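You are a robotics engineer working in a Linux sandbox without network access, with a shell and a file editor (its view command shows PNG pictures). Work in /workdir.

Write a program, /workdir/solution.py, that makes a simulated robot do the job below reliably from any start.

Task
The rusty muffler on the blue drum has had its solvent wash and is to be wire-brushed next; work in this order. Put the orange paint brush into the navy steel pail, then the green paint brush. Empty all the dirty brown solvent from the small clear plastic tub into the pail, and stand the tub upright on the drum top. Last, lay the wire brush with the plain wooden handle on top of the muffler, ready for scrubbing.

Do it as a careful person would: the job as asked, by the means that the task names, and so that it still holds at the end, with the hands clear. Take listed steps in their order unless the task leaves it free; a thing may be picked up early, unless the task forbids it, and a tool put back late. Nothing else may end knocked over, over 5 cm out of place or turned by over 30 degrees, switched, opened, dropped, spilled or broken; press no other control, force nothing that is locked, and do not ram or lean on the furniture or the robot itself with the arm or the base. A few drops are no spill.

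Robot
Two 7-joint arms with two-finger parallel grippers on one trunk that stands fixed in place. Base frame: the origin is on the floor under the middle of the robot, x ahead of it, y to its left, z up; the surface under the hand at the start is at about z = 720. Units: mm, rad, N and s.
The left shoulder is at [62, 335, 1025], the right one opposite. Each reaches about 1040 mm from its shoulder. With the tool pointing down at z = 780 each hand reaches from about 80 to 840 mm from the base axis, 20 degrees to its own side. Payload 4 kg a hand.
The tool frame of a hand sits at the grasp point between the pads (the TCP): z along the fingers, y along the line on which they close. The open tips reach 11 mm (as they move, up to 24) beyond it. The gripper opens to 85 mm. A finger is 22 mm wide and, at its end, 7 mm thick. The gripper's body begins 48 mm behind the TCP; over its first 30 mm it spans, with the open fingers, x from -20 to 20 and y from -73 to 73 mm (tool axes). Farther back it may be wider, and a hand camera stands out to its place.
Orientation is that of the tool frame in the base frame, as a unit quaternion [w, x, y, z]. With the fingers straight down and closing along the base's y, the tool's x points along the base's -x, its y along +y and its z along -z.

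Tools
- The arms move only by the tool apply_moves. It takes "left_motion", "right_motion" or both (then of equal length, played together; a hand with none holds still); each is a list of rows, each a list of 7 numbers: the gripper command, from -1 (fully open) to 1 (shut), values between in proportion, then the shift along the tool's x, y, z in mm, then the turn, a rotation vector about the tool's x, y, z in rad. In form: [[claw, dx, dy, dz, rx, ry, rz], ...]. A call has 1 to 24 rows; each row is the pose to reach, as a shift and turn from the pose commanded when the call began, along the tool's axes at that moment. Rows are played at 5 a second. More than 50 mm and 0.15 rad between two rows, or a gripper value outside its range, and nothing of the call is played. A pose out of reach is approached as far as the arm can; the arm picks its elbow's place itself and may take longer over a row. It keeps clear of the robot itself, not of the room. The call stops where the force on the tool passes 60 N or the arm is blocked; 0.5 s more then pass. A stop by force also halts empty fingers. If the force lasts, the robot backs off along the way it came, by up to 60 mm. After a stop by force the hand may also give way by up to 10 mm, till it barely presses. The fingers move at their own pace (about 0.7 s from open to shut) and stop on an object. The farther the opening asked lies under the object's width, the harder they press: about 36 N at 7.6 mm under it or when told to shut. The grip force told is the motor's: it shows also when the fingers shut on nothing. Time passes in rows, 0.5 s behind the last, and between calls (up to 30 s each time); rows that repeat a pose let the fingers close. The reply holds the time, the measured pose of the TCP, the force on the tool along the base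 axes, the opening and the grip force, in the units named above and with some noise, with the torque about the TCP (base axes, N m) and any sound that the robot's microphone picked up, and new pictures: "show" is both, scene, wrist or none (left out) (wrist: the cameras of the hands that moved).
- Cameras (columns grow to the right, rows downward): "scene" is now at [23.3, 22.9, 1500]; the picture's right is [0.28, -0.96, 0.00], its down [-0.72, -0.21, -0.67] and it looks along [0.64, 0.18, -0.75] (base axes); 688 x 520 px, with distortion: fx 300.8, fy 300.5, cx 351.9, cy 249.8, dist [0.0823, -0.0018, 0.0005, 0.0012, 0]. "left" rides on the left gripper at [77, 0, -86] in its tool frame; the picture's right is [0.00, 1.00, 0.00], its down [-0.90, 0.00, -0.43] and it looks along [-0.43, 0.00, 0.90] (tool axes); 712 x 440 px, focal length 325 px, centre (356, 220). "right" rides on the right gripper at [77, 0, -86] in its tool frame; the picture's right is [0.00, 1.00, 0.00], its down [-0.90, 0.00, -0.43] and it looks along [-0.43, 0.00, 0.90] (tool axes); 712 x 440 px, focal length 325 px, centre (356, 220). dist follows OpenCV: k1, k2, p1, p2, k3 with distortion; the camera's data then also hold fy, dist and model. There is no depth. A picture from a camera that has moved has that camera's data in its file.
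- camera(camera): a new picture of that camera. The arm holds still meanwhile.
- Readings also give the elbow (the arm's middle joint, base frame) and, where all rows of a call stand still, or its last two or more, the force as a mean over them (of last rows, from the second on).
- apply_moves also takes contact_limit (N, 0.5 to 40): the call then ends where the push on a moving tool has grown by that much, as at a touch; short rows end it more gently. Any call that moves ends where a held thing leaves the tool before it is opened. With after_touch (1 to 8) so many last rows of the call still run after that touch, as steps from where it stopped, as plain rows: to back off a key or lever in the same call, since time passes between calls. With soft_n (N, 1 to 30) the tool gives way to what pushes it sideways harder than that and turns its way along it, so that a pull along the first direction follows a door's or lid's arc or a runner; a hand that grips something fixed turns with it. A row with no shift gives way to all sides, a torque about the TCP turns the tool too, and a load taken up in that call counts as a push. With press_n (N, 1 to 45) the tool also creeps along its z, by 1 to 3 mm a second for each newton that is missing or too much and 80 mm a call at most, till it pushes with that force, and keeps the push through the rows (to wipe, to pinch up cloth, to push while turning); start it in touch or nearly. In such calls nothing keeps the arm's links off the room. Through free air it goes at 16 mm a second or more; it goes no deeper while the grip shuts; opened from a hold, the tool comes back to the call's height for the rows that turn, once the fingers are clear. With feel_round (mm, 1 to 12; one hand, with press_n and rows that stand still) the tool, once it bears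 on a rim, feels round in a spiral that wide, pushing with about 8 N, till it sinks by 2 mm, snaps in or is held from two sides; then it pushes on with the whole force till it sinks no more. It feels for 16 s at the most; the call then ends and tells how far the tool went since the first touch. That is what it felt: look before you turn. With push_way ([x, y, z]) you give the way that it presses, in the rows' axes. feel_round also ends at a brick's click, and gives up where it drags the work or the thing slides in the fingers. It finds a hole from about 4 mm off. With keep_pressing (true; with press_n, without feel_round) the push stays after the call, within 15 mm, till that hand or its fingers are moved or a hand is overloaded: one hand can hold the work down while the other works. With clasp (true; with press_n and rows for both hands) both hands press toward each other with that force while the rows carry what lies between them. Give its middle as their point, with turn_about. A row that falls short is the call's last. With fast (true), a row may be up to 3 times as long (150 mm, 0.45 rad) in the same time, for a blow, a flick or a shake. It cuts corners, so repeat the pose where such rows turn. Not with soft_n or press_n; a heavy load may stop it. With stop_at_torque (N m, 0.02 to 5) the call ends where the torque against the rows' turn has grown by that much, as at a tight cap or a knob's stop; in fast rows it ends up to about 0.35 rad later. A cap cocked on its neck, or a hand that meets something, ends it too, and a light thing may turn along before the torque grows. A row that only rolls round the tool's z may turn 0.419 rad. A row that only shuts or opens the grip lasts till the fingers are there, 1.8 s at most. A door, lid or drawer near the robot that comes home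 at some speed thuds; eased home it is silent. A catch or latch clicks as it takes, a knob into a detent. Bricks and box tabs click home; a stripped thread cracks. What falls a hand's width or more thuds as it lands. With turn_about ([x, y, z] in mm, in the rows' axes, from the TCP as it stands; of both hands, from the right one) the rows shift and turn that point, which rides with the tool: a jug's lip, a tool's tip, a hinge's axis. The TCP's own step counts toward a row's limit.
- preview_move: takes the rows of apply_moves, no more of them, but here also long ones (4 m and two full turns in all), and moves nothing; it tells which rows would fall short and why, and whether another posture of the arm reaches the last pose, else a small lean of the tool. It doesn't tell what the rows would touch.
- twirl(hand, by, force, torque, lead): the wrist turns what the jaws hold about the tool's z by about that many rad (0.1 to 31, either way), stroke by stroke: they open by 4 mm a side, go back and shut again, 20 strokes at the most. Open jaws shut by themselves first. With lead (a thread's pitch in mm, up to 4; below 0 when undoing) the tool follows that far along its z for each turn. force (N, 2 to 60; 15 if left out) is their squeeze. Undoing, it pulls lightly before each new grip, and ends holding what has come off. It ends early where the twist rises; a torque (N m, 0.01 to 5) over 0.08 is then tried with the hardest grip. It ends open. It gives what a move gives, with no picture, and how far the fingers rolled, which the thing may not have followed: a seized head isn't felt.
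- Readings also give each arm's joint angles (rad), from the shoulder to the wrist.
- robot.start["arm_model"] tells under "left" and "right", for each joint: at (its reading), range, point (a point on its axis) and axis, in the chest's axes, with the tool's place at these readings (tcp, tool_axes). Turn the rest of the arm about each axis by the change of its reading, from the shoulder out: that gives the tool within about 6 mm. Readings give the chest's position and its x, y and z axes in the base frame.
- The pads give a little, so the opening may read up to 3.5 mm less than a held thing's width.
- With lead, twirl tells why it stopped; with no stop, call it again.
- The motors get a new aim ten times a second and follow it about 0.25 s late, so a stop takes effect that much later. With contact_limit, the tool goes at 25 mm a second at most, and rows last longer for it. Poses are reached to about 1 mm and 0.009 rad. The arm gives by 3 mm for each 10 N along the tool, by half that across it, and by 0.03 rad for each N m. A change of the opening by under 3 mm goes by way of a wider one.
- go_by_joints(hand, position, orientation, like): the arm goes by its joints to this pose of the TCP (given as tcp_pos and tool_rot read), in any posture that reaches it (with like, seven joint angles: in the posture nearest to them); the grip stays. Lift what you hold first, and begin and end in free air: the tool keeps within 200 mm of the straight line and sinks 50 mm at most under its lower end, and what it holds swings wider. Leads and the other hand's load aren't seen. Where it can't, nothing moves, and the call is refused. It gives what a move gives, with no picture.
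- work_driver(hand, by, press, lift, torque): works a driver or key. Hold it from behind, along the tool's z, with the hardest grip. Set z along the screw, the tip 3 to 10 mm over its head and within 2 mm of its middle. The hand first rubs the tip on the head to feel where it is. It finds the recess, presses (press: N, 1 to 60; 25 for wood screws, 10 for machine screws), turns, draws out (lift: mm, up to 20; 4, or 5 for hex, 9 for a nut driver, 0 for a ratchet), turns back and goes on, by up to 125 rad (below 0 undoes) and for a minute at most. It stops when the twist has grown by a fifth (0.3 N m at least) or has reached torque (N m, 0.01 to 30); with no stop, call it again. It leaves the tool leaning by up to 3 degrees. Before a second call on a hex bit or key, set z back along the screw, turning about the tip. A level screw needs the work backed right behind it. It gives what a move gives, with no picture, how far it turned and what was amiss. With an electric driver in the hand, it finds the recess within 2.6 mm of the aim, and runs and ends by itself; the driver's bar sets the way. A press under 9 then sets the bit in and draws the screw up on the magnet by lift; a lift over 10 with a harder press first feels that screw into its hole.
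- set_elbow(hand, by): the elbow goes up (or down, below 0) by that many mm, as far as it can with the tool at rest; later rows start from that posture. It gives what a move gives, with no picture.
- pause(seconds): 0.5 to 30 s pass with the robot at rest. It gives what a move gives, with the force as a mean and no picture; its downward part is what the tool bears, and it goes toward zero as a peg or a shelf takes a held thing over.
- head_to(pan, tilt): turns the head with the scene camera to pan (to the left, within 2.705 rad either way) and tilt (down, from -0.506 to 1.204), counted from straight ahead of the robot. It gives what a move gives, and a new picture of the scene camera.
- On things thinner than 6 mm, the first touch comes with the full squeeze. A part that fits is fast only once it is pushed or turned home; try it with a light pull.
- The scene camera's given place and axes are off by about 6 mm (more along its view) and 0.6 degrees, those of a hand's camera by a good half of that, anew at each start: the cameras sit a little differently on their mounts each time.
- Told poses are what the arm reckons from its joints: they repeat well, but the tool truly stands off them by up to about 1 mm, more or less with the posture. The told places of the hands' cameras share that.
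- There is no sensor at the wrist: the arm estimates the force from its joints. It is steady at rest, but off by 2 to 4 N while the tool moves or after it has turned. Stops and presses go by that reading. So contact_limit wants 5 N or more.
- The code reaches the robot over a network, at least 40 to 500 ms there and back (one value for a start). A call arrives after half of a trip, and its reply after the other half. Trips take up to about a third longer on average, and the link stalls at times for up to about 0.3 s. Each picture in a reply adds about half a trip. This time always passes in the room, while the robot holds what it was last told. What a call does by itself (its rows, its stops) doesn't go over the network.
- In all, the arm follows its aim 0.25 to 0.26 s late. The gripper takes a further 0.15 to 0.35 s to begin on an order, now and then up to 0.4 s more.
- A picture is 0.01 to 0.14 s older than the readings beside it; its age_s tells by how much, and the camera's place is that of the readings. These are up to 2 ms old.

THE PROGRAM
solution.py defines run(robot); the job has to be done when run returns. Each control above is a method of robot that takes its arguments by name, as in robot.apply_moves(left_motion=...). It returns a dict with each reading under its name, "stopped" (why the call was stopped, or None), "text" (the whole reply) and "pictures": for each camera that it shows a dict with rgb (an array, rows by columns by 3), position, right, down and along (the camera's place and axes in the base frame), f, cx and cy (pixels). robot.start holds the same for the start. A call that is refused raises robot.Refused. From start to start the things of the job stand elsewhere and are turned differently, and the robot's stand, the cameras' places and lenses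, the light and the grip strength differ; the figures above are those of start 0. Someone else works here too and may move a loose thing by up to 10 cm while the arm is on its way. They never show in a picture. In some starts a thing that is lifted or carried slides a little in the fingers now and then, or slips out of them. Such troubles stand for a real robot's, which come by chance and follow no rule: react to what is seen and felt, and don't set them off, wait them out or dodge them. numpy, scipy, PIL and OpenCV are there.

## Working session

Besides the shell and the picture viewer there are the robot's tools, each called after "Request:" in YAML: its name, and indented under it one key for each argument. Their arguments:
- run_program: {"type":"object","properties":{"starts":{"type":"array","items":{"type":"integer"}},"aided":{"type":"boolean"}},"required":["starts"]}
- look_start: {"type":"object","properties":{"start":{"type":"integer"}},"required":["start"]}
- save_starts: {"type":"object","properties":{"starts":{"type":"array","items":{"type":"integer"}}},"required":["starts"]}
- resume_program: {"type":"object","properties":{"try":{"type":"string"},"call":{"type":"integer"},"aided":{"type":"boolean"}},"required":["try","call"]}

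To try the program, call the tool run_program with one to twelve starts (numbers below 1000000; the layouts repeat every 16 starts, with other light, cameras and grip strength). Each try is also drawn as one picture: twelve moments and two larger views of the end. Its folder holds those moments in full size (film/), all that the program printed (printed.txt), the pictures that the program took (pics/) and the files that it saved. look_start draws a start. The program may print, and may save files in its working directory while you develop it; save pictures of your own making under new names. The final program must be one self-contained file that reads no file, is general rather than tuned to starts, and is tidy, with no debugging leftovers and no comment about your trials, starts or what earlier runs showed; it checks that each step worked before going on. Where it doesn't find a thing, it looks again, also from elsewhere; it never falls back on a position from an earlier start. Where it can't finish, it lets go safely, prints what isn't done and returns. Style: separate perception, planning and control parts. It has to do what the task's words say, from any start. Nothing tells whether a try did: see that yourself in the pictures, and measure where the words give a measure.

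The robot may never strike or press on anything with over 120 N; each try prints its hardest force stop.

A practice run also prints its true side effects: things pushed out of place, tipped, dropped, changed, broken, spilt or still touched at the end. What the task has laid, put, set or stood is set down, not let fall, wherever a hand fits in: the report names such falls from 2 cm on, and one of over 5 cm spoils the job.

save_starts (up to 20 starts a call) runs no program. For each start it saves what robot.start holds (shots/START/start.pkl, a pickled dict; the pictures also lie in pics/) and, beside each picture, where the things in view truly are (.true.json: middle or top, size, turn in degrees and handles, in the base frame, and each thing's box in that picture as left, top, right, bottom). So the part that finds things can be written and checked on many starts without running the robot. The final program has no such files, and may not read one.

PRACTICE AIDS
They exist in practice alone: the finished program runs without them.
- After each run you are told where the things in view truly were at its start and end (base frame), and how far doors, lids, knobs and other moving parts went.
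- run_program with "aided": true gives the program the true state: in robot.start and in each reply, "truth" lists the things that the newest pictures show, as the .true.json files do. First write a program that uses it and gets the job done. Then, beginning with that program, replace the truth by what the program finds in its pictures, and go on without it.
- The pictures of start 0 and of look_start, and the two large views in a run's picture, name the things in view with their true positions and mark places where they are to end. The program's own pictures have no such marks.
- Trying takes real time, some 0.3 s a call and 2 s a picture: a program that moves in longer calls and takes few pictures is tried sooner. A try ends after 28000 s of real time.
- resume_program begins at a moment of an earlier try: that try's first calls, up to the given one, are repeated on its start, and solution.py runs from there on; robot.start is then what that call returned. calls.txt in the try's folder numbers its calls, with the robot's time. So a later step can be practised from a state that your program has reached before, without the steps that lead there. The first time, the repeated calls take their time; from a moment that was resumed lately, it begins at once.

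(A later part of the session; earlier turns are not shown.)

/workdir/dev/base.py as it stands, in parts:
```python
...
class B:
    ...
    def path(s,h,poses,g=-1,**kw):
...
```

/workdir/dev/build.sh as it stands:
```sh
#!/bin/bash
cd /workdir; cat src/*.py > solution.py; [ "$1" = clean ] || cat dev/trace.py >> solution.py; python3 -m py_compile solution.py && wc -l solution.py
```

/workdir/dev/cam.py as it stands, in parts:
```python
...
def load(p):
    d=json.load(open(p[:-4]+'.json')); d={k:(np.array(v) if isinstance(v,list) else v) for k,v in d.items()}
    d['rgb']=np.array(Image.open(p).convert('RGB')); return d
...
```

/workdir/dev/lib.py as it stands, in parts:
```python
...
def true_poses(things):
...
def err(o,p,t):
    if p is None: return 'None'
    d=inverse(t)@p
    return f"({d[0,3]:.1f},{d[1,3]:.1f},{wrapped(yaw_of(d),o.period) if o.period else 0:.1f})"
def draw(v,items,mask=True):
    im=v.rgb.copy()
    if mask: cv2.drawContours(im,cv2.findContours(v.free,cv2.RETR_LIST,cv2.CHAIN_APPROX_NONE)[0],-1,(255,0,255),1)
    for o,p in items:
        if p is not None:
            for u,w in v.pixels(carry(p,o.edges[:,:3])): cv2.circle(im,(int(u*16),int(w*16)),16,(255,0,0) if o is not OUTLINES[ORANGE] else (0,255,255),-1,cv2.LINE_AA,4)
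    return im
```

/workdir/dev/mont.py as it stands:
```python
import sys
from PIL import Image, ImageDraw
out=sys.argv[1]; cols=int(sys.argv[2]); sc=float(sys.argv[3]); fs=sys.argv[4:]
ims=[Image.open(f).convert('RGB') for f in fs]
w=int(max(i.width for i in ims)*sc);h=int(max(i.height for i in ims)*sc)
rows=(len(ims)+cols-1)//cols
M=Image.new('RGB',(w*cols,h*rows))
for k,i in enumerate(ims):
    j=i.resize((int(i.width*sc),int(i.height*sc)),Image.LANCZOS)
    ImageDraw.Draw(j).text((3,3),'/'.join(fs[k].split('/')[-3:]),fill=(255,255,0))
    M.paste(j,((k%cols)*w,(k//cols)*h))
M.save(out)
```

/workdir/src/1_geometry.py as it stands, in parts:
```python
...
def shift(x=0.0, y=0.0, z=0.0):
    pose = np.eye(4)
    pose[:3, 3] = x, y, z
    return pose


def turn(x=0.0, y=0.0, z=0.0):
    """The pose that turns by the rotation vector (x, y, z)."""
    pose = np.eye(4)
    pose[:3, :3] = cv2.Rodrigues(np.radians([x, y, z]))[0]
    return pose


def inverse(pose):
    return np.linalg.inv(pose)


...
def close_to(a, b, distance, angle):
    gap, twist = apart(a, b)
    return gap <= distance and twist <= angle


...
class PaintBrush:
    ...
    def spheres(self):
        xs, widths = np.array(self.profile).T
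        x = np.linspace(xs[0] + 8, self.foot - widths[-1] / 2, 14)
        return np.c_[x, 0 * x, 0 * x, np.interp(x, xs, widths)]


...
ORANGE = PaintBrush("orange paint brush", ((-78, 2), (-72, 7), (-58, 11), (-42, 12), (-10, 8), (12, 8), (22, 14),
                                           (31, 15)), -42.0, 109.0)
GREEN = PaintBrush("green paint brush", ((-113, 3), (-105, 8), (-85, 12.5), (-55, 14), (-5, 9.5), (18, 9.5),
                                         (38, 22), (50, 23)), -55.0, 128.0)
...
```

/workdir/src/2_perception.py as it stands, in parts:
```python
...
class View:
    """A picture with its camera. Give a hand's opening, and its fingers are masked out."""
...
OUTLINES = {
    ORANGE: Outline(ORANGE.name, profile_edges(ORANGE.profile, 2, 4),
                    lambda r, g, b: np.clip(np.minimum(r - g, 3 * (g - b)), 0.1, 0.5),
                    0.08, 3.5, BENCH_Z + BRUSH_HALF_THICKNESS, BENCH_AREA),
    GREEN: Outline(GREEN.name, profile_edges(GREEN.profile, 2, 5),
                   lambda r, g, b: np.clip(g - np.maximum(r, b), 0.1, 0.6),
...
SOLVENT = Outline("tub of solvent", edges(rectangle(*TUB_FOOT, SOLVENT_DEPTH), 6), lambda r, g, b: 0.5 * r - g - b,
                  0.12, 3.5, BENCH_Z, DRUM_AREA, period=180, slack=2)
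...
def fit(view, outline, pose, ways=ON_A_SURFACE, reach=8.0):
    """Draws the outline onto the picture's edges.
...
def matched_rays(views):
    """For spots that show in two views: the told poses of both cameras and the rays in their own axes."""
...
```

```bash
cd /workdir; python3 - <<'E'
p='src/1_geometry.py'; s=open(p).read()
s=s.replace('''        x = np.linspace(xs[0] + 8, self.foot - widths[-1] / 2, 14)
        return np.c_[x, 0 * x, 0 * x, np.interp(x, xs, widths)]
''','''        return np.array([(x, side * (np.interp(x, xs, widths) - 7), 0, 7)
                         for x in np.linspace(xs[0] + 7, self.foot - 7, 18) for side in (-1, 0, 1)])
''')
open(p,'w').write(s)
E
dev/build.sh; python3 dev/t7.py | grep gr
```

```text
1367 solution.py
   gr 160 right 0.74+0.89 [ 0.5  0.8 -0.5  0.9  0.4  1.8 -0. ] [421.1 -15.2 746.5] 15 45 0.4s
   gr 136 right 1.00+0.71 [ 0.2  0.7 -1.3  1.5  0.7  1.7  0.2] [338.1 -76.1 746.5] 15 45 0.4s
   gr 160 left 1.45+0.71 [ 0.8  0.5  0.5  1.5 -0.6  1.5 -0.9] [359.7   0.9 746.9] 25 180 0.5s
   gr 160 left 1.19+0.54 [-0.2  0.9 -1.5  1.4  0.5  1.5 -1.9] [359.7   0.9 746.9] 25 45 0.4s
   gr 136 left 0.74+0.79 [ 0.3  0.3 -1.1  1.7  0.6  1.1  2. ] [338.7 -31.7 746.5] 15 -150 0.3s
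   gr 68 left 3.65+0.19 [ 0.3  0.5 -1.   1.6  0.5  1.3  2.1] [341.7 -32.8 745.7] 7 -150 0.3s
```

Request:
run_program:
  starts: [1,2,3,4,5,6]
  aided: true

```text
start 1: the program ran to its end; ended at 345 s after 149 calls; force stops 0; side effects: none; picture: runs/008_start1/film.png
truly, at the start (base frame, mm): orange paint brush middle [473.0, -37.0, 726.0], turned -82.0 degrees; navy steel pail middle [347.0, 379.0, 795.0], turned 13.0 degrees; green paint brush middle [400.0, -22.0, 726.0], turned -90.0 degrees; clear plastic tub middle [876.0, -115.0, 749.0], turned -89.0 degrees; wooden wire brush middle [707.0, -110.0, 738.0], turned 62.0 degrees; rusty muffler middle [869.0, 136.0, 767.0], turned -66.0 degrees
truly, at the end (base frame, mm): orange paint brush middle [347.0, 380.0, 751.0], turned -76.0 degrees; navy steel pail middle [347.0, 379.0, 795.0], turned 13.0 degrees; green paint brush middle [341.0, 378.0, 804.0], turned -14.0 degrees; clear plastic tub middle [876.0, -115.0, 749.0], turned -89.0 degrees; wooden wire brush middle [707.0, -110.0, 738.0], turned 62.0 degrees; rusty muffler middle [869.0, 136.0, 767.0], turned -66.0 degrees
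Trying again: the tub of solvent isn't where it was.
Trying again: the tub of solvent isn't where it was.
Trying again: the tub of solvent isn't where it was.
Trying again: the tub of solvent isn't where it was.
Trying again: the tub of solvent isn't where it was.
Trying again: the tub of solvent isn't where it was.
Stopped: the tub of solvent isn't where it was. Not done: empty the tub into the pail and stand it on the drum; lay the wire brush on the muffler.

start 2: the program ran to its end; ended at 213 s after 75 calls; force stops 0; side effects: none; picture: runs/008_start2/film.png
truly, at the start (base frame, mm): orange paint brush middle [507.0, -112.0, 726.0], turned 107.0 degrees; navy steel pail middle [372.0, 306.0, 795.0], turned 171.0 degrees; green paint brush middle [340.0, -88.0, 726.0], turned -81.0 degrees; clear plastic tub middle [876.0, -165.0, 749.0], turned -89.0 degrees; wooden wire brush middle [707.0, -160.0, 738.0], turned 62.0 degrees; rusty muffler middle [869.0, 86.0, 767.0], turned -66.0 degrees
truly, at the end (base frame, mm): orange paint brush middle [507.0, -112.0, 726.0], turned 107.0 degrees; navy steel pail middle [372.0, 306.0, 795.0], turned 171.0 degrees; green paint brush middle [340.0, -88.0, 726.0], turned -81.0 degrees; clear plastic tub middle [876.0, -165.0, 749.0], turned -89.0 degrees; wooden wire brush middle [707.0, -160.0, 738.0], turned 62.0 degrees; rusty muffler middle [869.0, 86.0, 767.0], turned -66.0 degrees
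Trying again: the orange paint brush isn't where it was.
Stopped: the orange paint brush can't be found. Not done: put the orange paint brush into the pail; put the green paint brush into the pail; empty the tub into the pail and stand it on the drum; lay the wire brush on the muffler.

start 3: the program ran to its end; ended at 279 s after 110 calls; force stops 0; side effects: none; picture: runs/008_start3/film.png
truly, at the start (base frame, mm): orange paint brush middle [500.0, 36.0, 726.0], turned -90.0 degrees; navy steel pail middle [412.0, 428.0, 795.0], turned 163.0 degrees; green paint brush middle [348.0, -10.0, 726.0], turned -137.0 degrees; clear plastic tub middle [876.0, -65.0, 749.0], turned -89.0 degrees; wooden wire brush middle [707.0, -60.0, 738.0], turned 62.0 degrees; rusty muffler middle [869.0, 186.0, 767.0], turned -66.0 degrees
truly, at the end (base frame, mm): orange paint brush middle [412.0, 430.0, 751.0], turned -61.0 degrees; navy steel pail middle [412.0, 428.0, 795.0], turned 163.0 degrees; green paint brush middle [348.0, -10.0, 726.0], turned -137.0 degrees; clear plastic tub middle [876.0, -65.0, 749.0], turned -89.0 degrees; wooden wire brush middle [707.0, -60.0, 738.0], turned 62.0 degrees; rusty muffler middle [869.0, 186.0, 767.0], turned -66.0 degrees
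Trying again: the green paint brush isn't where it was.
Trying again: the green paint brush isn't where it was.
Stopped: the green paint brush can't be found. Not done: put the green paint brush into the pail; empty the tub into the pail and stand it on the drum; lay the wire brush on the muffler.

start 4: the program ran to its end; ended at 564 s after 221 calls; force stops 0; side effects: none; picture: runs/008_start4/film.png
truly, at the start (base frame, mm): orange paint brush middle [476.0, 82.0, 726.0], turned -93.0 degrees; navy steel pail middle [376.0, 344.0, 795.0], turned 104.0 degrees; green paint brush middle [352.0, -29.0, 726.0], turned -104.0 degrees; clear plastic tub middle [876.0, -65.0, 749.0], turned -89.0 degrees; wooden wire brush middle [707.0, -60.0, 738.0], turned 62.0 degrees; rusty muffler middle [869.0, 186.0, 767.0], turned -66.0 degrees
truly, at the end (base frame, mm): orange paint brush middle [373.0, 343.0, 753.0], turned -58.0 degrees; navy steel pail middle [376.0, 344.0, 795.0], turned 104.0 degrees; green paint brush middle [352.0, -29.0, 726.0], turned -104.0 degrees; clear plastic tub middle [876.0, -65.0, 749.0], turned -89.0 degrees; wooden wire brush middle [707.0, -60.0, 738.0], turned 62.0 degrees; rusty muffler middle [869.0, 186.0, 767.0], turned -66.0 degrees
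Trying again: it slipped out of the fingers.
Trying again: the green paint brush isn't where it was.
Trying again: the green paint brush isn't where it was.
Trying again: the green paint brush isn't where it was.
Trying again: the green paint brush isn't where it was.
Trying again: the green paint brush isn't where it was.
Trying again: the green paint brush isn't where it was.
Stopped: the green paint brush isn't where it was. Not done: put the green paint brush into the pail; empty the tub into the pail and stand it on the drum; lay the wire brush on the muffler.

start 5: the program ran to its end; ended at 649 s after 265 calls; force stops 0; side effects: none; picture: runs/008_start5/film.png
truly, at the start (base frame, mm): orange paint brush middle [517.0, -15.0, 726.0], turned -107.0 degrees; navy steel pail middle [466.0, 328.0, 795.0], turned -33.0 degrees; green paint brush middle [416.0, -83.0, 726.0], turned -99.0 degrees; clear plastic tub middle [926.0, -115.0, 749.0], turned -89.0 degrees; wooden wire brush middle [757.0, -110.0, 738.0], turned 62.0 degrees; rusty muffler middle [919.0, 136.0, 767.0], turned -66.0 degrees
truly, at the end (base frame, mm): orange paint brush middle [475.0, 329.0, 753.0], turned -95.0 degrees; navy steel pail middle [466.0, 328.0, 795.0], turned -33.0 degrees; green paint brush middle [468.0, 322.0, 804.0], turned 127.0 degrees; clear plastic tub middle [926.0, -115.0, 749.0], turned -89.0 degrees; wooden wire brush middle [757.0, -110.0, 738.0], turned 62.0 degrees; rusty muffler middle [919.0, 136.0, 767.0], turned -66.0 degrees
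Trying again: it slipped out of the fingers.
Trying again: the tub of solvent isn't where it was.
Trying again: the tub of solvent isn't where it was.
Trying again: the tub of solvent isn't where it was.
Trying again: the tub of solvent isn't where it was.
Trying again: the tub of solvent isn't where it was.
Trying again: the tub of solvent isn't where it was.
Stopped: the tub of solvent isn't where it was. Not done: empty the tub into the pail and stand it on the drum; lay the wire brush on the muffler.

start 6: the program ran to its end; ended at 496 s after 179 calls; force stops 0; side effects: none; picture: runs/008_start6/film.png
truly, at the start (base frame, mm): orange paint brush middle [550.0, 67.0, 726.0], turned 78.0 degrees; navy steel pail middle [435.0, 330.0, 795.0], turned -118.0 degrees; green paint brush middle [453.0, -78.0, 726.0], turned -86.0 degrees; clear plastic tub middle [926.0, -115.0, 749.0], turned -89.0 degrees; wooden wire brush middle [757.0, -110.0, 738.0], turned 62.0 degrees; rusty muffler middle [919.0, 136.0, 767.0], turned -66.0 degrees
truly, at the end (base frame, mm): orange paint brush middle [550.0, 67.0, 726.0], turned 78.0 degrees; navy steel pail middle [435.0, 330.0, 795.0], turned -118.0 degrees; green paint brush middle [453.0, -78.0, 726.0], turned -86.0 degrees; clear plastic tub middle [926.0, -115.0, 749.0], turned -89.0 degrees; wooden wire brush middle [757.0, -110.0, 738.0], turned 62.0 degrees; rusty muffler middle [919.0, 136.0, 767.0], turned -66.0 degrees
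Trying again: the orange paint brush isn't where it was.
Trying again: the orange paint brush isn't where it was.
Trying again: the orange paint brush isn't where it was.
Trying again: the orange paint brush isn't where it was.
Trying again: the orange paint brush isn't where it was.
Trying again: the orange paint brush isn't where it was.
Stopped: the orange paint brush isn't where it was. Not done: put the orange paint brush into the pail; put the green paint brush into the pail; empty the tub into the pail and stand it on the drum; lay the wire brush on the muffler.
```

```bash
cd /workdir; for n in 1 2 3 4 5 6; do echo == $n; grep -E "mount_corr|locate|SETBACK|^real" runs/008_start$n/log.txt | grep -v "None [0-9.]*s$" | sed 's/ slope [-0-9.]*//; s/ [0-9.]*s$//; s/   > //; s/locate //; s/ paint brush//' | head -24 | tr '\n' '|'; echo; grep ^real runs/008_start$n/log.txt; done
```

```text
== 1
drum [906.0 105.8 733.0 yaw 0.0] 0.67/1.00|mount_correction [-1.245, -1.505, 3.918, -0.067, -0.022, 0.04]|mount_correction [-6.106, 0.502, 1.594, -0.072, -0.261, 0.476]|pail [350.1 374.9 868.0 yaw 0.0] 0.61/0.70|orange [472.2 -24.1 726.0 yaw -82.9] 0.84/1.00|green [400.9 -16.1 726.0 yaw -91.1] 0.79/1.00|orange [471.4 -23.6 726.0 yaw -82.6] 0.79/1.00|orange [471.5 -24.0 726.0 yaw -82.8] 0.78/0.97|orange [471.0 -19.6 726.0 yaw -82.2] 0.67/0.82|pail [345.8 381.7 868.0 yaw 0.0] 0.38/0.50|pail [346.7 382.9 868.0 yaw 0.0] 0.32/0.58|pail None 0.27/0.53|pail None 0.48/1.00|pail [347.8 379.3 868.0 yaw 0.0] 1.00/1.00|green [398.8 -17.6 726.0 yaw -90.1] 0.82/0.94|green [398.9 -16.9 726.0 yaw -90.3] 0.73/0.85|green [398.7 -18.9 726.0 yaw -90.2] 0.60/0.76|pail [344.2 378.5 868.0 yaw 0.0] 0.38/0.50|pail [345.1 378.3 868.0 yaw 0.0] 0.45/0.54|pail [345.9 377.8 868.0 yaw 0.0] 0.39/0.50|pail [346.9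 378.8 868.0 yaw 0.0] 0.97/1.00|drum [902.7 101.8 733.0 yaw -0.0] 0.44/0.57|muffler [874.0 93.3 754.5 yaw 23.4] 0.75/0.92|tub of solvent [875.7 -116.8 720.0 yaw 0.9] 0.91/1.00|
real 420
== 2
drum [877.7 52.4 733.0 yaw -0.0] 0.70/1.00|mount_correction [-2.301, -0.083, -9.406, -0.121, 0.176, -0.011]|mount_correction [1.185, 4.862, -15.059, 0.049, -0.032, 0.406]|orange [510.6 -126.0 726.0 yaw 109.4] 0.60/0.79|green [336.6 -85.7 726.0 yaw -82.8] 0.54/0.69|pail [362.4 301.7 868.0 yaw 0.0] 0.70/1.00|pail None 0.36/1.00|pail None 0.38/1.00|pail None 0.30/0.33|pail None 0.39/1.00|pail [375.3 308.1 868.0 yaw 0.0] 0.39/0.50|orange None 0.55/1.00|   !! SETBACK the orange isn't where it was|pail None 0.32/1.00|pail None 0.33/1.00|pail None 0.31/1.00|pail None 0.29/0.33|pail None 0.39/1.00|pail [375.2 308.3 868.0 yaw 0.0] 0.39/0.50|pail [375.1 308.2 868.0 yaw 0.0] 0.39/0.50|orange None 0.15/0.15|orange None 0.66/1.00|orange None 0.57/1.00|orange None 0.67/1.00|
real 269
== 3
drum [885.8 148.6 733.0 yaw -0.0] 0.64/1.00|mount_correction [3.916, 3.458, -0.155, 0.15, 0.032, -0.088]|mount_correction [-3.207, 1.842, -11.754, -0.099, -0.434, 0.396]|orange [499.2 50.4 726.0 yaw -90.1] 0.79/1.00|green [341.9 -6.2 726.0 yaw -137.0] 0.69/1.00|pail [411.5 428.2 868.0 yaw 0.0] 0.65/1.00|orange [499.6 48.5 726.0 yaw -90.0] 0.79/1.00|orange [499.7 47.9 726.0 yaw -89.8] 0.81/1.00|orange [499.5 52.3 726.0 yaw -90.1] 0.79/0.94|pail [410.7 430.8 868.0 yaw 0.0] 0.34/0.50|pail None 0.31/0.58|pail None 0.19/0.52|pail None 0.14/1.00|pail None 0.54/1.00|pail [411.4 428.6 868.0 yaw 0.0] 0.57/1.00|green None 0.53/0.88|   !! SETBACK the green isn't where it was|pail None 0.20/1.00|pail [411.3 428.0 868.0 yaw 0.0] 0.57/1.00|pail [411.3 428.0 868.0 yaw 0.0] 0.57/1.00|green None 0.00/0.00|green None 0.62/1.00|green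 None 0.60/1.00|green None 0.60/1.00|
real 351
== 4
drum [885.9 141.1 733.0 yaw -0.0] 0.61/1.00|mount_correction [1.677, 2.85, 1.873, 0.077, -0.133, 0.806]|mount_correction [1.608, 0.764, -1.175, -0.334, 0.09, 0.397]|pail [377.7 345.8 868.0 yaw 0.0] 0.47/0.73|orange [476.2 96.0 726.0 yaw -94.1] 0.79/1.00|green [351.1 -25.8 726.0 yaw -105.0] 0.79/1.00|orange [477.5 92.6 726.0 yaw -93.9] 0.76/1.00|orange [477.4 95.9 726.0 yaw -93.9] 0.81/1.00|orange [477.5 98.1 726.0 yaw -94.1] 0.78/0.96|   !! SETBACK it slipped out of the fingers|pail None 0.16/1.00|pail None 0.45/1.00|pail None 0.53/1.00|pail None 0.00/0.00|pail [376.3 343.3 868.0 yaw 0.0] 0.60/1.00|pail [376.3 343.3 868.0 yaw 0.0] 0.60/1.00|orange [475.8 93.2 726.0 yaw -93.7] 0.78/1.00|orange [476.3 97.9 726.0 yaw -93.3] 0.76/1.00|orange [475.9 97.6 726.0 yaw -93.4] 0.76/1.00|orange [476.5 102.2 726.0 yaw -93.1] 0.81/0.99|pail [372.2 346.7 868.0 yaw 0.0] 0.30/0.50|pail None 0.27/0.58|pail None 0.21/0.56|pail None 0.10/1.00|
real 604
== 5
drum [941.0 87.2 733.0 yaw -0.0] 0.75/1.00|mount_correction [1.608, -0.19, -4.098, -0.069, 0.174, -0.035]|mount_correction [0.182, 1.475, -8.919, 0.085, -0.065, 0.33]|orange [520.0 -4.0 726.0 yaw -107.3] 0.84/1.00|green [415.0 -81.5 726.0 yaw -100.0] 0.77/0.97|pail [469.9 317.8 868.0 yaw 0.0] 0.55/1.00|pail None 0.43/1.00|pail None 0.51/1.00|pail None 0.02/0.02|pail None 0.51/1.00|pail [466.3 324.9 868.0 yaw 0.0] 0.41/0.41|orange [521.1 -2.8 726.0 yaw -107.0] 0.81/1.00|orange [522.0 0.0 726.0 yaw -106.8] 0.84/1.00|orange [522.2 1.6 726.0 yaw -107.0] 0.79/0.96|   !! SETBACK it slipped out of the fingers|pail None 0.32/1.00|pail None 0.51/1.00|pail None 0.50/1.00|pail None 0.00/0.00|pail [467.4 328.7 868.0 yaw 0.0] 0.57/1.00|pail [467.4 328.7 868.0 yaw 0.0] 0.56/1.00|orange [528.4 8.4 726.0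 yaw -107.6] 0.76/1.00|orange [525.0 5.0 726.0 yaw -107.5] 0.81/1.00|orange [526.1 7.9 726.0 yaw -107.4] 0.81/1.00|
real 669
== 6
drum [941.6 112.5 733.0 yaw 0.0] 0.65/1.00|mount_correction [-0.063, 4.753, -17.01, 0.07, -0.02, 0.424]|mount_correction [-0.372, -2.292, 1.977, 0.073, 0.039, 0.662]|orange [550.4 49.1 726.0 yaw 76.9] 0.66/1.00|green [456.3 -73.5 726.0 yaw -87.0] 0.86/1.00|pail [438.7 326.6 868.0 yaw 0.0] 0.39/0.39|orange None 0.49/1.00|   !! SETBACK the orange isn't where it was|pail None 0.32/1.00|pail None 0.23/1.00|pail None 0.20/1.00|pail None 0.00/0.00|pail None 0.24/1.00|pail [439.0 326.8 868.0 yaw 0.0] 0.39/0.39|pail [439.1 326.8 868.0 yaw 0.0] 0.39/0.39|orange None 0.45/1.00|orange [550.2 54.8 726.0 yaw 76.9] 0.82/1.00|orange None 0.55/1.00|   !! SETBACK the orange isn't where it was|pail None 0.33/1.00|pail None 0.23/1.00|pail None 0.20/1.00|pail None 0.00/0.00|pail None 0.23/1.00|
real 519
```

```bash
cd /workdir; cat >> dev/lib.py <<'E'
import os,re
def run_views(run):
    """[(file, meta)] of a run's pictures after the start"""
    fs=sorted(f for f in glob.glob(f'/workdir/runs/{run}/pics/*.png') if not os.path.basename(f).startswith('000_'))
    ms=[json.loads(l) for l in open(f'/workdir/runs/{run}/views.jsonl')]
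    assert len(fs)==len(ms),(len(fs),len(ms))
    return list(zip(fs,ms))
def run_corr(run):
    c=[json.loads(m) for m in re.findall(r'mount_correction (\[.*\])',open(f'/workdir/runs/{run}/log.txt').read())]
    return dict(zip(('left','right'),c))
def C6(c): return shift(*c[:3])@turn(*c[3:6])
E
python3 - <<'E'
import sys; sys.path.insert(0,'dev')
from lib import *
out=[]
for n in range(1,7):
    vs=run_views(f'008_start{n}')
    for k in (0,4): print(n,{a:b for a,b in json.load(open(vs[k][0][:-4]+'.json')).items() if a not in('position','right','down','along')})
    out+=[vs[1][0],vs[6][0]]
os.system('python3 dev/mont.py /tmp/a.png 3 0.75 '+' '.join(out))
E
```

```text
1 {'f': 324.8, 'cx': 356.0, 'cy': 220.0, 'age_s': 0.081}
1 {'f': 324.8, 'cx': 356.0, 'cy': 220.0, 'age_s': 0.08}
2 {'f': 324.8, 'cx': 356.0, 'cy': 220.0, 'age_s': 0.051}
2 {'f': 324.8, 'cx': 356.0, 'cy': 220.0, 'age_s': 0.026}
3 {'f': 324.8, 'cx': 356.0, 'cy': 220.0, 'age_s': 0.024}
3 {'f': 324.8, 'cx': 356.0, 'cy': 220.0, 'age_s': 0.03}
4 {'f': 324.8, 'cx': 356.0, 'cy': 220.0, 'age_s': 0.095}
4 {'f': 324.8, 'cx': 356.0, 'cy': 220.0, 'age_s': 0.108}
5 {'f': 324.8, 'cx': 356.0, 'cy': 220.0, 'age_s': 0.108}
5 {'f': 324.8, 'cx': 356.0, 'cy': 220.0, 'age_s': 0.117}
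6 {'f': 324.8, 'cx': 356.0, 'cy': 220.0, 'age_s': 0.019}
6 {'f': 324.8, 'cx': 356.0, 'cy': 220.0, 'age_s': 0.027}
```

View /tmp/a.png

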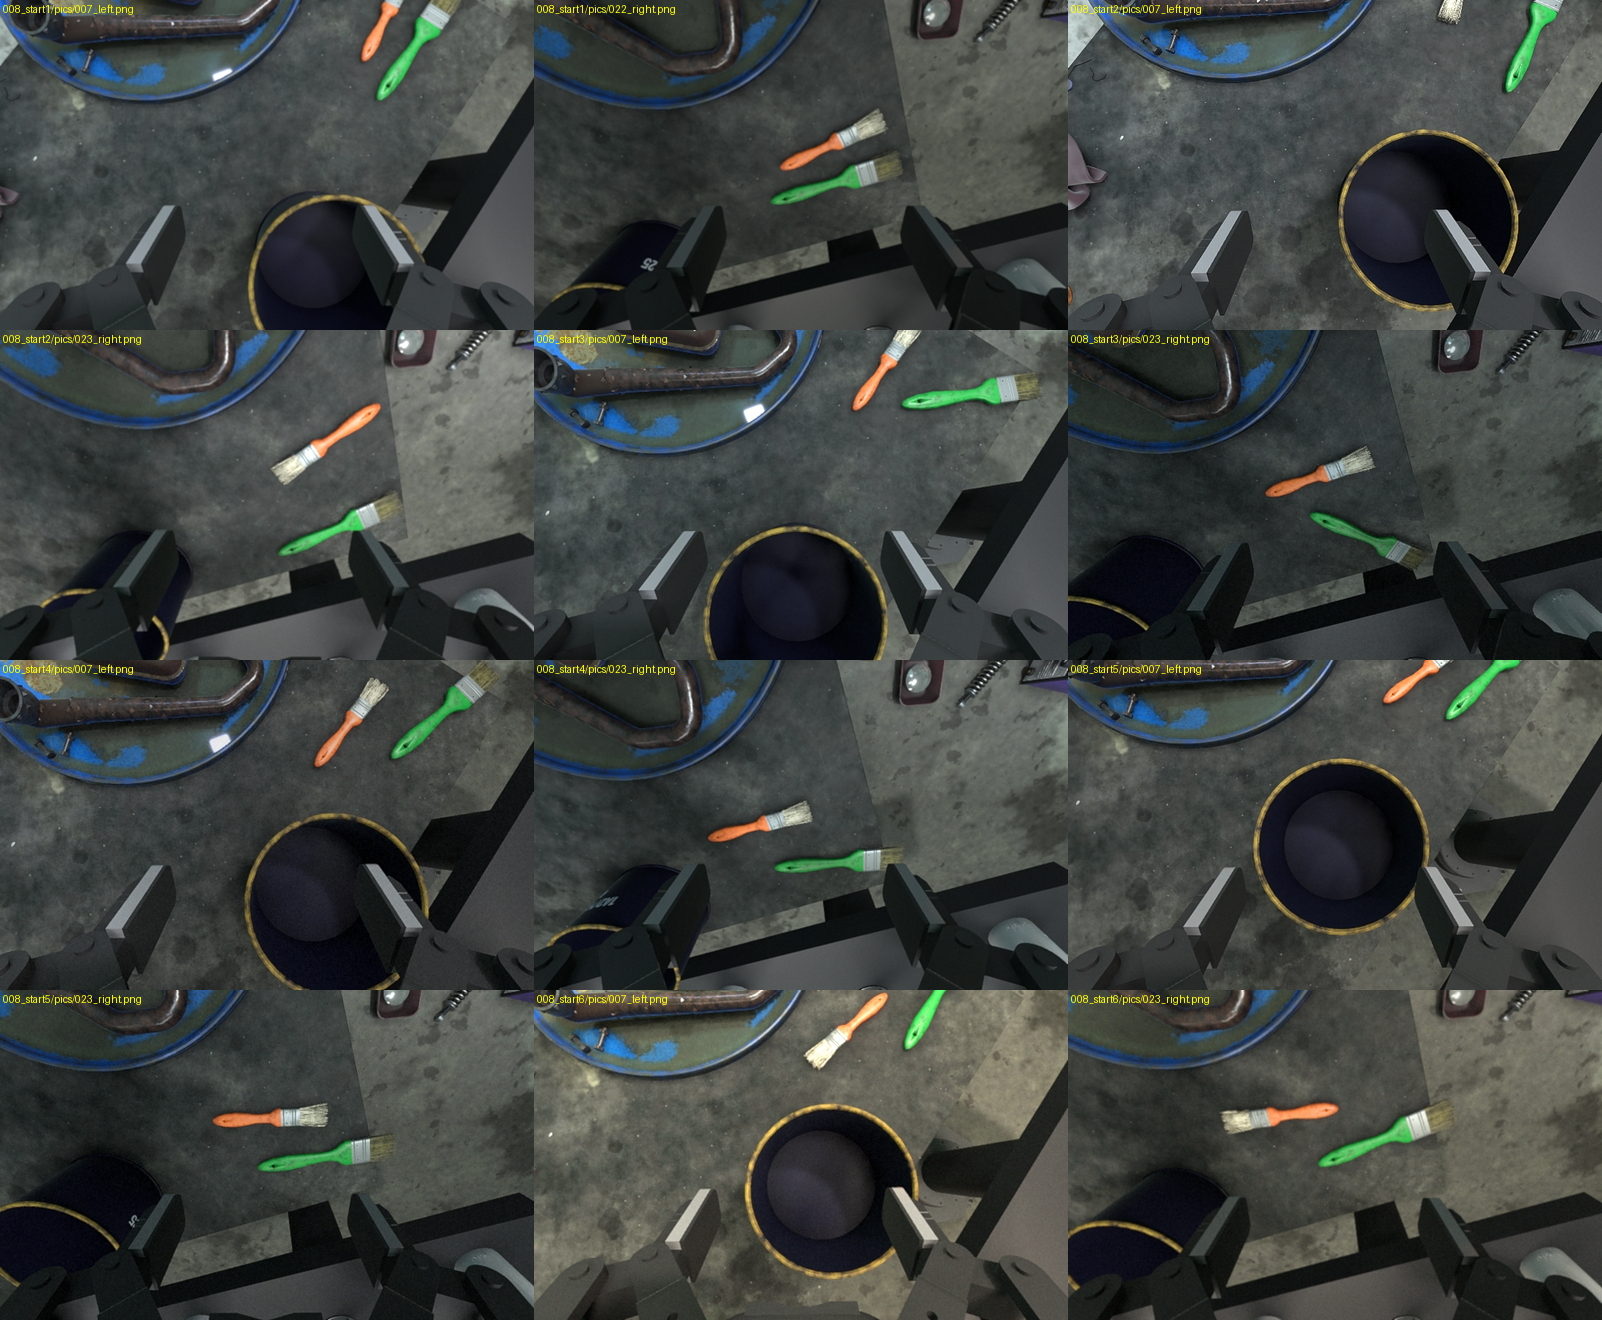

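```bash
cd /workdir; cat >> dev/lib.py <<'E'
def view_from(run,f,m,corr=None):
    corr=corr or run_corr(run)
    return View(load(f),C6(corr[m['cam']]) if m['cam'] in corr else np.eye(4),m['opening'])
def sheet(ims,cols,path,sc=1.0):
    h=max(i.shape[0] for i in ims);w=max(i.shape[1] for i in ims)
    M=np.zeros((h*((len(ims)+cols-1)//cols),w*cols,3),np.uint8)
    for k,i in enumerate(ims): M[k//cols*h:k//cols*h+i.shape[0],k%cols*w:k%cols*w+i.shape[1]]=i
    cv2.imwrite(path,cv2.resize(M,None,fx=sc,fy=sc,interpolation=cv2.INTER_AREA if sc<1 else cv2.INTER_CUBIC)[...,::-1])
E
python3 - <<'E'
import sys; sys.path.insert(0,'dev')
from lib import *
ims=[]
for n,w,o,k in ((1,'take_tub',SOLVENT,-1),(5,'take_tub',SOLVENT,-1),(6,'put_brush',OUTLINES[ORANGE],0),(3,'put_brush',OUTLINES[GREEN],-1),(4,'put_brush',OUTLINES[GREEN],-1),(2,'put_brush',OUTLINES[ORANGE],0)):
    run=f'008_start{n}'
    f,m=[x for x in run_views(run) if w in x[1]['where'] and 'close_in' in x[1]['where']][k]
    v=view_from(run,f,m);t=true_poses(m['truth'])[o]
    p,a,b=fit(v,o,t);p2,a2,b2=fit(v,o,t,(0,1,2,5))
    print(n,f[-14:],err(o,p,t),a,b,err(o,p2,t),p2[2,3],a2,b2)
    ims.append(draw(v,[(o,t)]))
sheet(ims,2,'/tmp/a.png',1.1)
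E
```

```text
1 /180_right.png (3.4,2.0,-0.1) 0.8 0.5375 (-0.4,1.0,-0.2) 728.1162198844892 0.8 0.8
5 /308_right.png (1.7,-0.9,0.0) 0.8125 0.5375 (-3.9,-2.3,0.1) 730.3003732252635 0.8 0.8
6 s/046_left.png (2.2,0.8,-0.7) 1.0 0.5074626865671642 (-11.6,0.7,-0.2) 755.2971495052666 1.0 1.0
3 s/108_left.png (2.9,-0.2,0.1) 0.8846153846153846 0.6666666666666666 (-8.0,-0.0,0.3) 740.2436323601379 0.8589743589743589 0.8076923076923077
4 /245_right.png (4.9,-0.6,-0.1) 0.9358974358974359 0.5641025641025641 (-8.9,-0.9,-0.4) 744.0495095042918 0.8589743589743589 0.8461538461538461
2 /052_right.png (6.1,-2.1,2.0) 1.0 0.5671641791044776 (-11.8,-2.7,-0.3) 755.6623418883156 1.0 1.0
```

View /tmp/a.png

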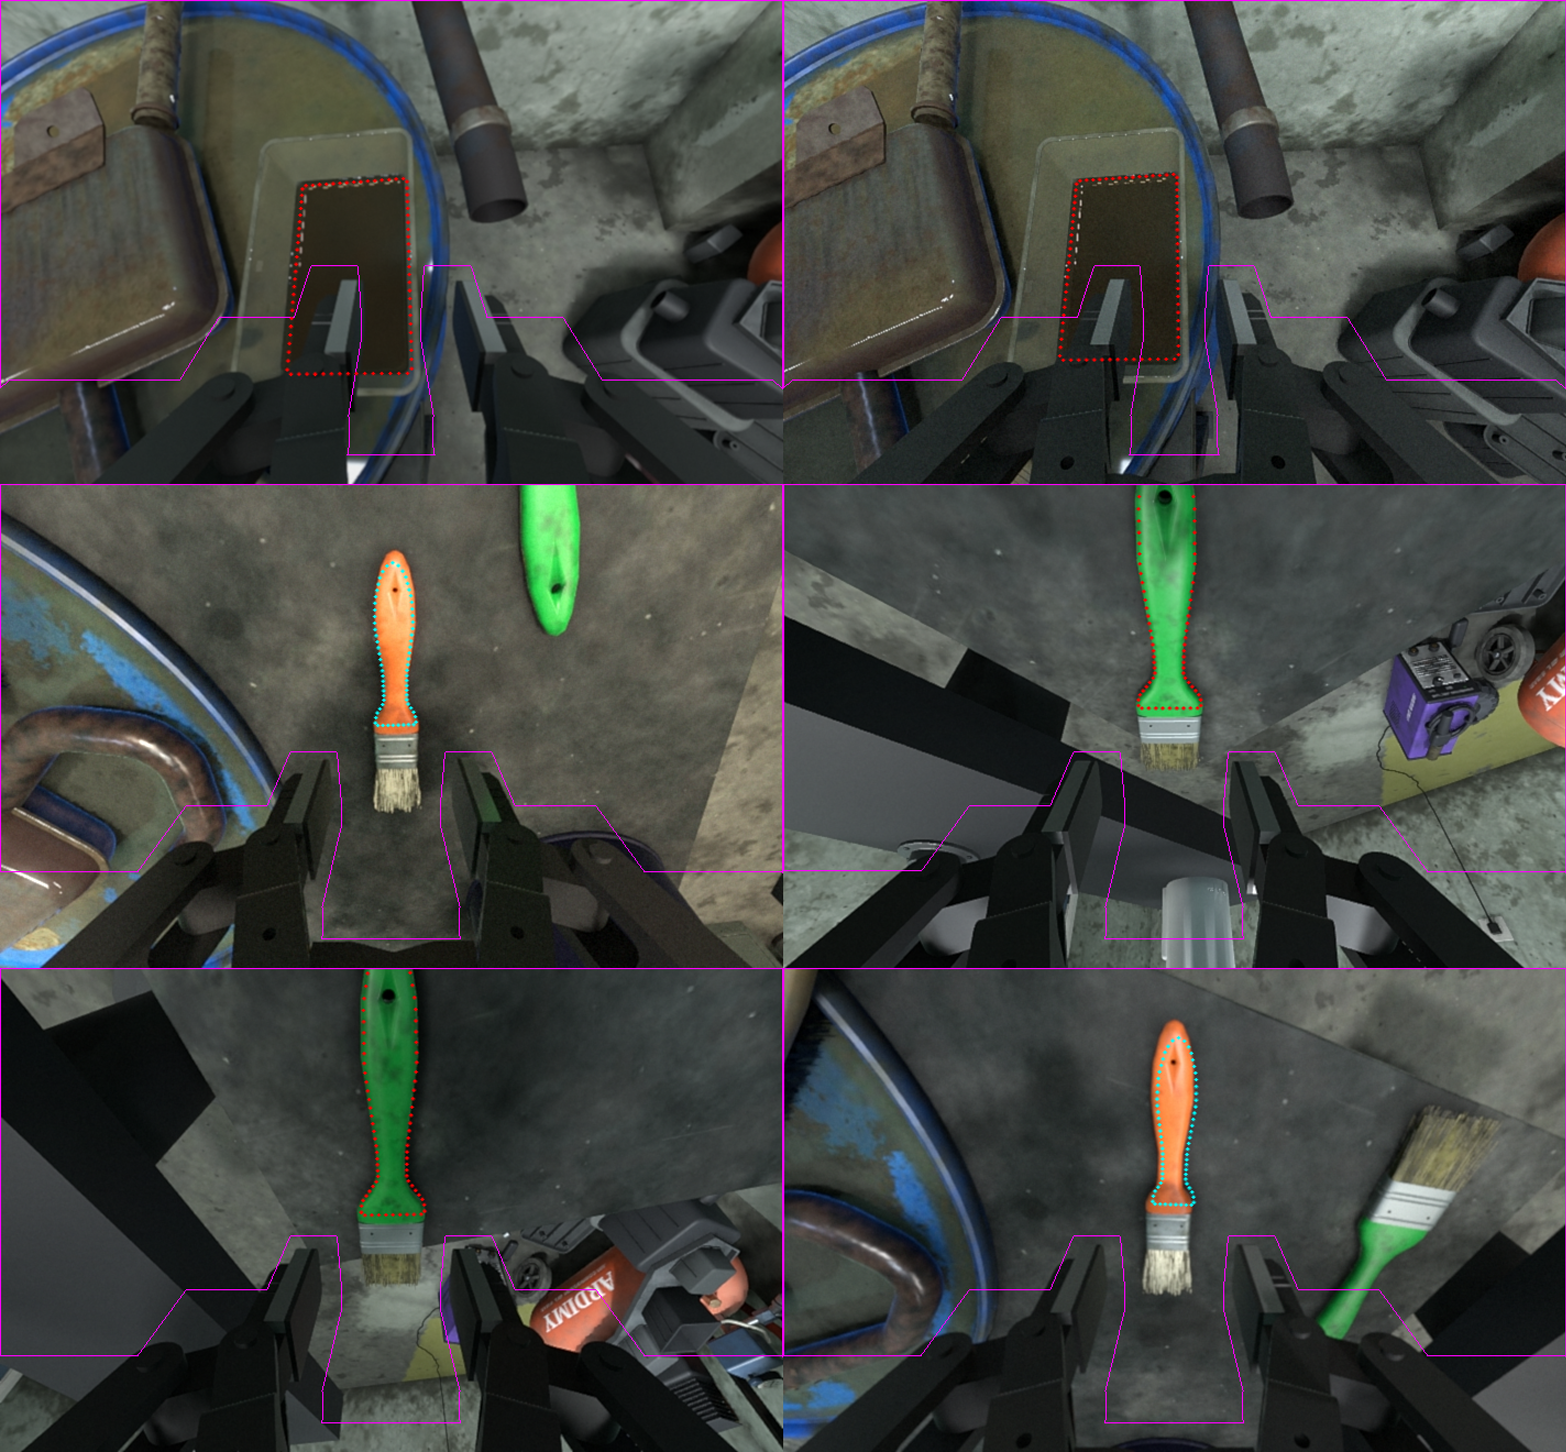

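```bash
cd /workdir; cat > dev/ba.py <<'E'
from lib import *
def tool_of(m):
    T=shift(*m['tcp']);T[:3,:3]=Rotation.from_quat(np.roll(m['rot'],-1)).as_matrix();return T
def misses(c,poses,rays):
    cameras=poses@C6(c);r=rays.copy();r[...,:2]*=1+c[6]/100+c[7]/100*(r[...,:2]**2).sum(-1,keepdims=True)
    a,b=np.einsum("nkij,nkj->kni",cameras[...,:3,:3],r)
    bl=cameras[:,1,:3,3]-cameras[:,0,:3,3];n=np.cross(a,b);s=np.linalg.norm(n,axis=1)+1e-9
    d=np.maximum(np.sum(np.cross(bl,b)*n,axis=1)/s**2,100)
    return np.array([np.sum(bl*n,axis=1)/s,(cameras[:,0,2,3]+d*a[:,2]-720)*s])*325/d
def ba(poses,rays,c0,free,bench=True):
    c=np.r_[c0,0,0][:8].astype(float)
    for gl,hl in((4,5),(2,2.5),(1.5,1.5)):
        g,h=np.abs(misses(c,poses,rays));used=np.array([g<gl,(g<gl)&(h<hl)&bench])
        def F(x):
            cc=c.copy();cc[free]=x;return misses(cc,poses,rays)[used]
        r=least_squares(F,c[free],loss='soft_l1',f_scale=.5);c[free]=r.x
    return c,used.sum(1),np.std(r.fun)
if __name__=='__main__':
  np.set_printoptions(precision=2)
  out=json.load(open('/workdir/dev/corr.json')) if os.path.exists('/workdir/dev/corr.json') else {}
  for run in sys.argv[1:]:
    out[run]={}
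    for cam in('left','right'):
        vs=[];T=[]
        for f,m in run_views(run):
            if m['cam']==cam and m['opening']>30 and not any(close_to(tool_of(m),t,40,15) for t in T):
                T.append(tool_of(m));vs.append(View(load(f),np.eye(4),m['opening']))
        vs=vs[:14];poses,rays=matched_rays(vs);c0=run_corr(run)[cam]
        print(run,cam,len(vs),'mount',(inverse(T[0])@vs[0].told)[:3,3],'run',np.array(c0))
        r=ba(poses,rays,c0,list(range(6)));print('    all   ',*r);out[run][cam]=r[0][:6].tolist()
        print('    f,k   ',*ba(poses,rays,c0,list(range(8))))
  json.dump(out,open('/workdir/dev/corr.json','w'))
E
python3 dev/ba.py 007_start0 008_start{1,2,3,4,5,6} | cut -c1-130
```

```text
007_start0 left 13 mount [ 76.23  -0.37 -86.48] run [-1.81  0.05 -2.27 -0.04 -0.31 -0.12]
    all    [-1.25  0.77 -1.76  0.07 -0.39 -0.02  0.    0.  ] [1382  603] 0.5537276021243319
    f,k    [-1.23  0.6  -2.23  0.05 -0.39 -0.03 -0.24  0.09] [1389  608] 0.5664357596817299
007_start0 right 13 mount [ 76.87  -1.04 -86.14] run [ 0.23  1.93 -8.12 -0.28  0.    0.1 ]
    all    [ 0.6   1.59 -5.38 -0.26 -0.02  0.08  0.    0.  ] [2332  469] 0.5080674916581552
    f,k    [ 0.62  1.59 -5.1  -0.26 -0.03  0.09  0.11 -0.03] [2334  470] 0.5082179920271959
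008_start1 left 10 mount [ 77.55   0.3  -86.53] run [-1.25 -1.5   3.92 -0.07 -0.02  0.04]
    all    [-1.26 -1.07 -0.42 -0.1  -0.03  0.02  0.    0.  ] [1628 1117] 0.5072766809504557
    f,k    [-1.26 -1.2  -1.2  -0.12 -0.02  0.02 -0.27  0.09] [1632 1123] 0.5049688423032687
008_start1 right 10 mount [ 76.85   1.16 -86.9 ] run [-6.11  0.5   1.59 -0.07 -0.26  0.48]
    all    [-6.25  1.15  4.23  0.08 -0.12  0.04  0.    0.  ] [834 300] 0.5078362730084872
    f,k    [-6.27  1.1   3.99  0.08 -0.12  0.04 -0.11  0.07] [834 299] 0.5031778083265984
008_start2 left 9 mount [ 77.53   0.58 -86.33] run [-2.3  -0.08 -9.41 -0.12  0.18 -0.01]
    all    [-0.98 -1.96  2.92 -0.04 -0.01  0.24  0.    0.  ] [3492 2299] 0.5054519096888562
    f,k    [-0.96 -2.34  5.11 -0.08 -0.01  0.24  0.44  0.16] [3484 2287] 0.4967198656263492
008_start2 right 13 mount [ 76.59   0.84 -86.54] run [  1.19   4.86 -15.06   0.05  -0.03   0.41]
    all    [ 1.63  2.93  1.55  0.25  0.04 -0.08  0.    0.  ] [4096 1710] 0.5666390455794338
    f,k    [ 1.62  2.72  1.19  0.23  0.04 -0.08 -0.16  0.19] [4088 1715] 0.5659342932687661
008_start3 left 14 mount [ 77.54   0.73 -86.62] run [ 3.92  3.46 -0.15  0.15  0.03 -0.09]
    all    [3.21 2.85 3.72 0.19 0.05 0.05 0.   0.  ] [3540 1157] 0.468866659724356
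    f,k    [3.23 2.81 3.97 0.18 0.04 0.05 0.04 0.06] [3542 1156] 0.4683175403294489
008_start3 right 10 mount [ 75.89   0.62 -85.99] run [ -3.21   1.84 -11.75  -0.1   -0.43   0.4 ]
    all    [-3.   -1.73  8.44 -0.05 -0.45  0.42  0.    0.  ] [2230  313] 0.5447220061765627
    f,k    [-3.   -1.77  8.3  -0.05 -0.45  0.41 -0.06  0.08] [2228  311] 0.5402617382515514
008_start4 left 13 mount [ 76.7   -0.68 -86.79] run [ 1.68  2.85  1.87  0.08 -0.13  0.81]
    all    [ 1.2   1.5   7.57  0.09 -0.01  0.32  0.    0.  ] [2543  978] 0.6071895814349876
    f,k    [ 1.15  1.56  7.56  0.1  -0.    0.32  0.06 -0.1 ] [2548  978] 0.6090738748034535
008_start4 right 12 mount [ 77.75  -0.46 -86.3 ] run [ 1.61  0.76 -1.18 -0.33  0.09  0.4 ]
    all    [ 1.53  1.38  3.93 -0.13  0.18 -0.01  0.    0.  ] [1620  361] 0.5497920296957394
    f,k    [ 1.5   1.38  3.63 -0.13  0.18 -0.01 -0.08 -0.  ] [1625  365] 0.5549891858937188
008_start5 left 14 mount [ 75.7    0.03 -86.52] run [ 1.61 -0.19 -4.1  -0.07  0.17 -0.04]
    all    [ 1.76 -1.4   0.57 -0.11  0.12  0.1   0.    0.  ] [3899 1830] 0.47558999994028334
    f,k    [ 1.73 -1.39  0.31 -0.11  0.12  0.09 -0.08 -0.02] [3900 1832] 0.4756801747880422
008_start5 right 8 mount [ 76.29  -1.71 -86.31] run [ 0.18  1.48 -8.92  0.09 -0.07  0.33]
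    all    [ 0.05  0.78 -4.67  0.12 -0.02  0.15  0.    0.  ] [751 135] 0.6214725070098109
    f,k    [-0.01  0.39 -3.6   0.09 -0.01  0.12  0.02  0.34] [751 137] 0.614203323740409
008_start6 left 11 mount [ 76.76   1.28 -86.59] run [ -0.06   4.75 -17.01   0.07  -0.02   0.42]
    all    [ 0.01  2.46 -5.01  0.09 -0.04  0.46  0.    0.  ] [3002 1489] 0.5566915030403289
    f,k    [-0.04  2.46 -5.6   0.09 -0.03  0.45 -0.22  0.1 ] [3005 1497] 0.557503357121682
008_start6 right 7 mount [ 75.53   0.76 -86.33] run [-0.37 -2.29  1.98  0.07  0.04  0.66]
    all    [-0.3  -0.34 -0.05  0.26  0.2  -0.05  0.    0.  ] [1135  384] 0.5697342072817662
    f,k    [-0.22 -0.74 -0.83  0.21  0.2  -0.08 -0.23  0.29] [1138  386] 0.5880673065526876
```

```bash
cd /workdir; cat > dev/t9.py <<'E'
from ba import *
ref=json.load(open('/workdir/dev/corr.json'))
for run in ref:
    for cam in('left','right'):
        vs=[View(load(f),np.eye(4),m['opening']) for f,m in run_views(run) if m['cam']==cam and 'calibrate' in m['where']]
        poses,rays=matched_rays(vs);c=np.r_[ref[run][cam],0,0]
        g,h=misses(c,poses,rays)
        cameras=poses@C6(c);a,b=np.einsum("nkij,nkj->kni",cameras[...,:3,:3],rays)
        bl=cameras[:,1,:3,3]-cameras[:,0,:3,3];n=np.cross(a,b);s=np.linalg.norm(n,axis=1)
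        z=cameras[:,0,2,3]+np.sum(np.cross(bl,b)*n,axis=1)/s**2*a[:,2]
        ok=abs(g)<2
        print(run,cam,len(g),ok.sum(),np.histogram(z[ok],[-500,600,712,716,718,720,722,724,728,732,736,745,800,2000])[0])
E
python3 dev/t9.py
```

```text
007_start0 left 454 213 [22 16  5  7 18 37 15 13 12  8 14 31 15]
007_start0 right 468 268 [60 11  8  9 12 22 12 22 54 27 15 14  2]
008_start1 left 503 299 [ 7 23 12 33 76 18 10 17 10  8 11 52 21]
008_start1 right 532 318 [74  0  3  3 29 31 12 31 58 35 11 30  1]
008_start2 left 545 306 [ 6 16  9 10 44 88 26 18 15 13  6 27 28]
008_start2 right 515 291 [22  9  3  5 29 51 14 26 42 23 15 49  3]
008_start3 left 490 230 [11 12 14  9 28 32  6 23 13  3  5 67  7]
008_start3 right 532 269 [116   7   6   4  10   8  11  26  49  13   7  10   1]
008_start4 left 399 156 [ 2  6  2  2  8 12 11 15 13  5 22 45 13]
008_start4 right 514 309 [149  10   2   3   8  17   6  25  31  24  12  20   2]
008_start5 left 407 181 [13 18  4  7 21 29  7  9 10  2 10 25 26]
008_start5 right 400 189 [47  8  4  2  3  6  9 13 38 21 18 16  4]
008_start6 left 431 192 [ 7 19  3  3  4 23 10 16 27  6 18 33 23]
008_start6 right 533 286 [52 10  5  8 28 23  9 26 57 17 14 28  8]
```

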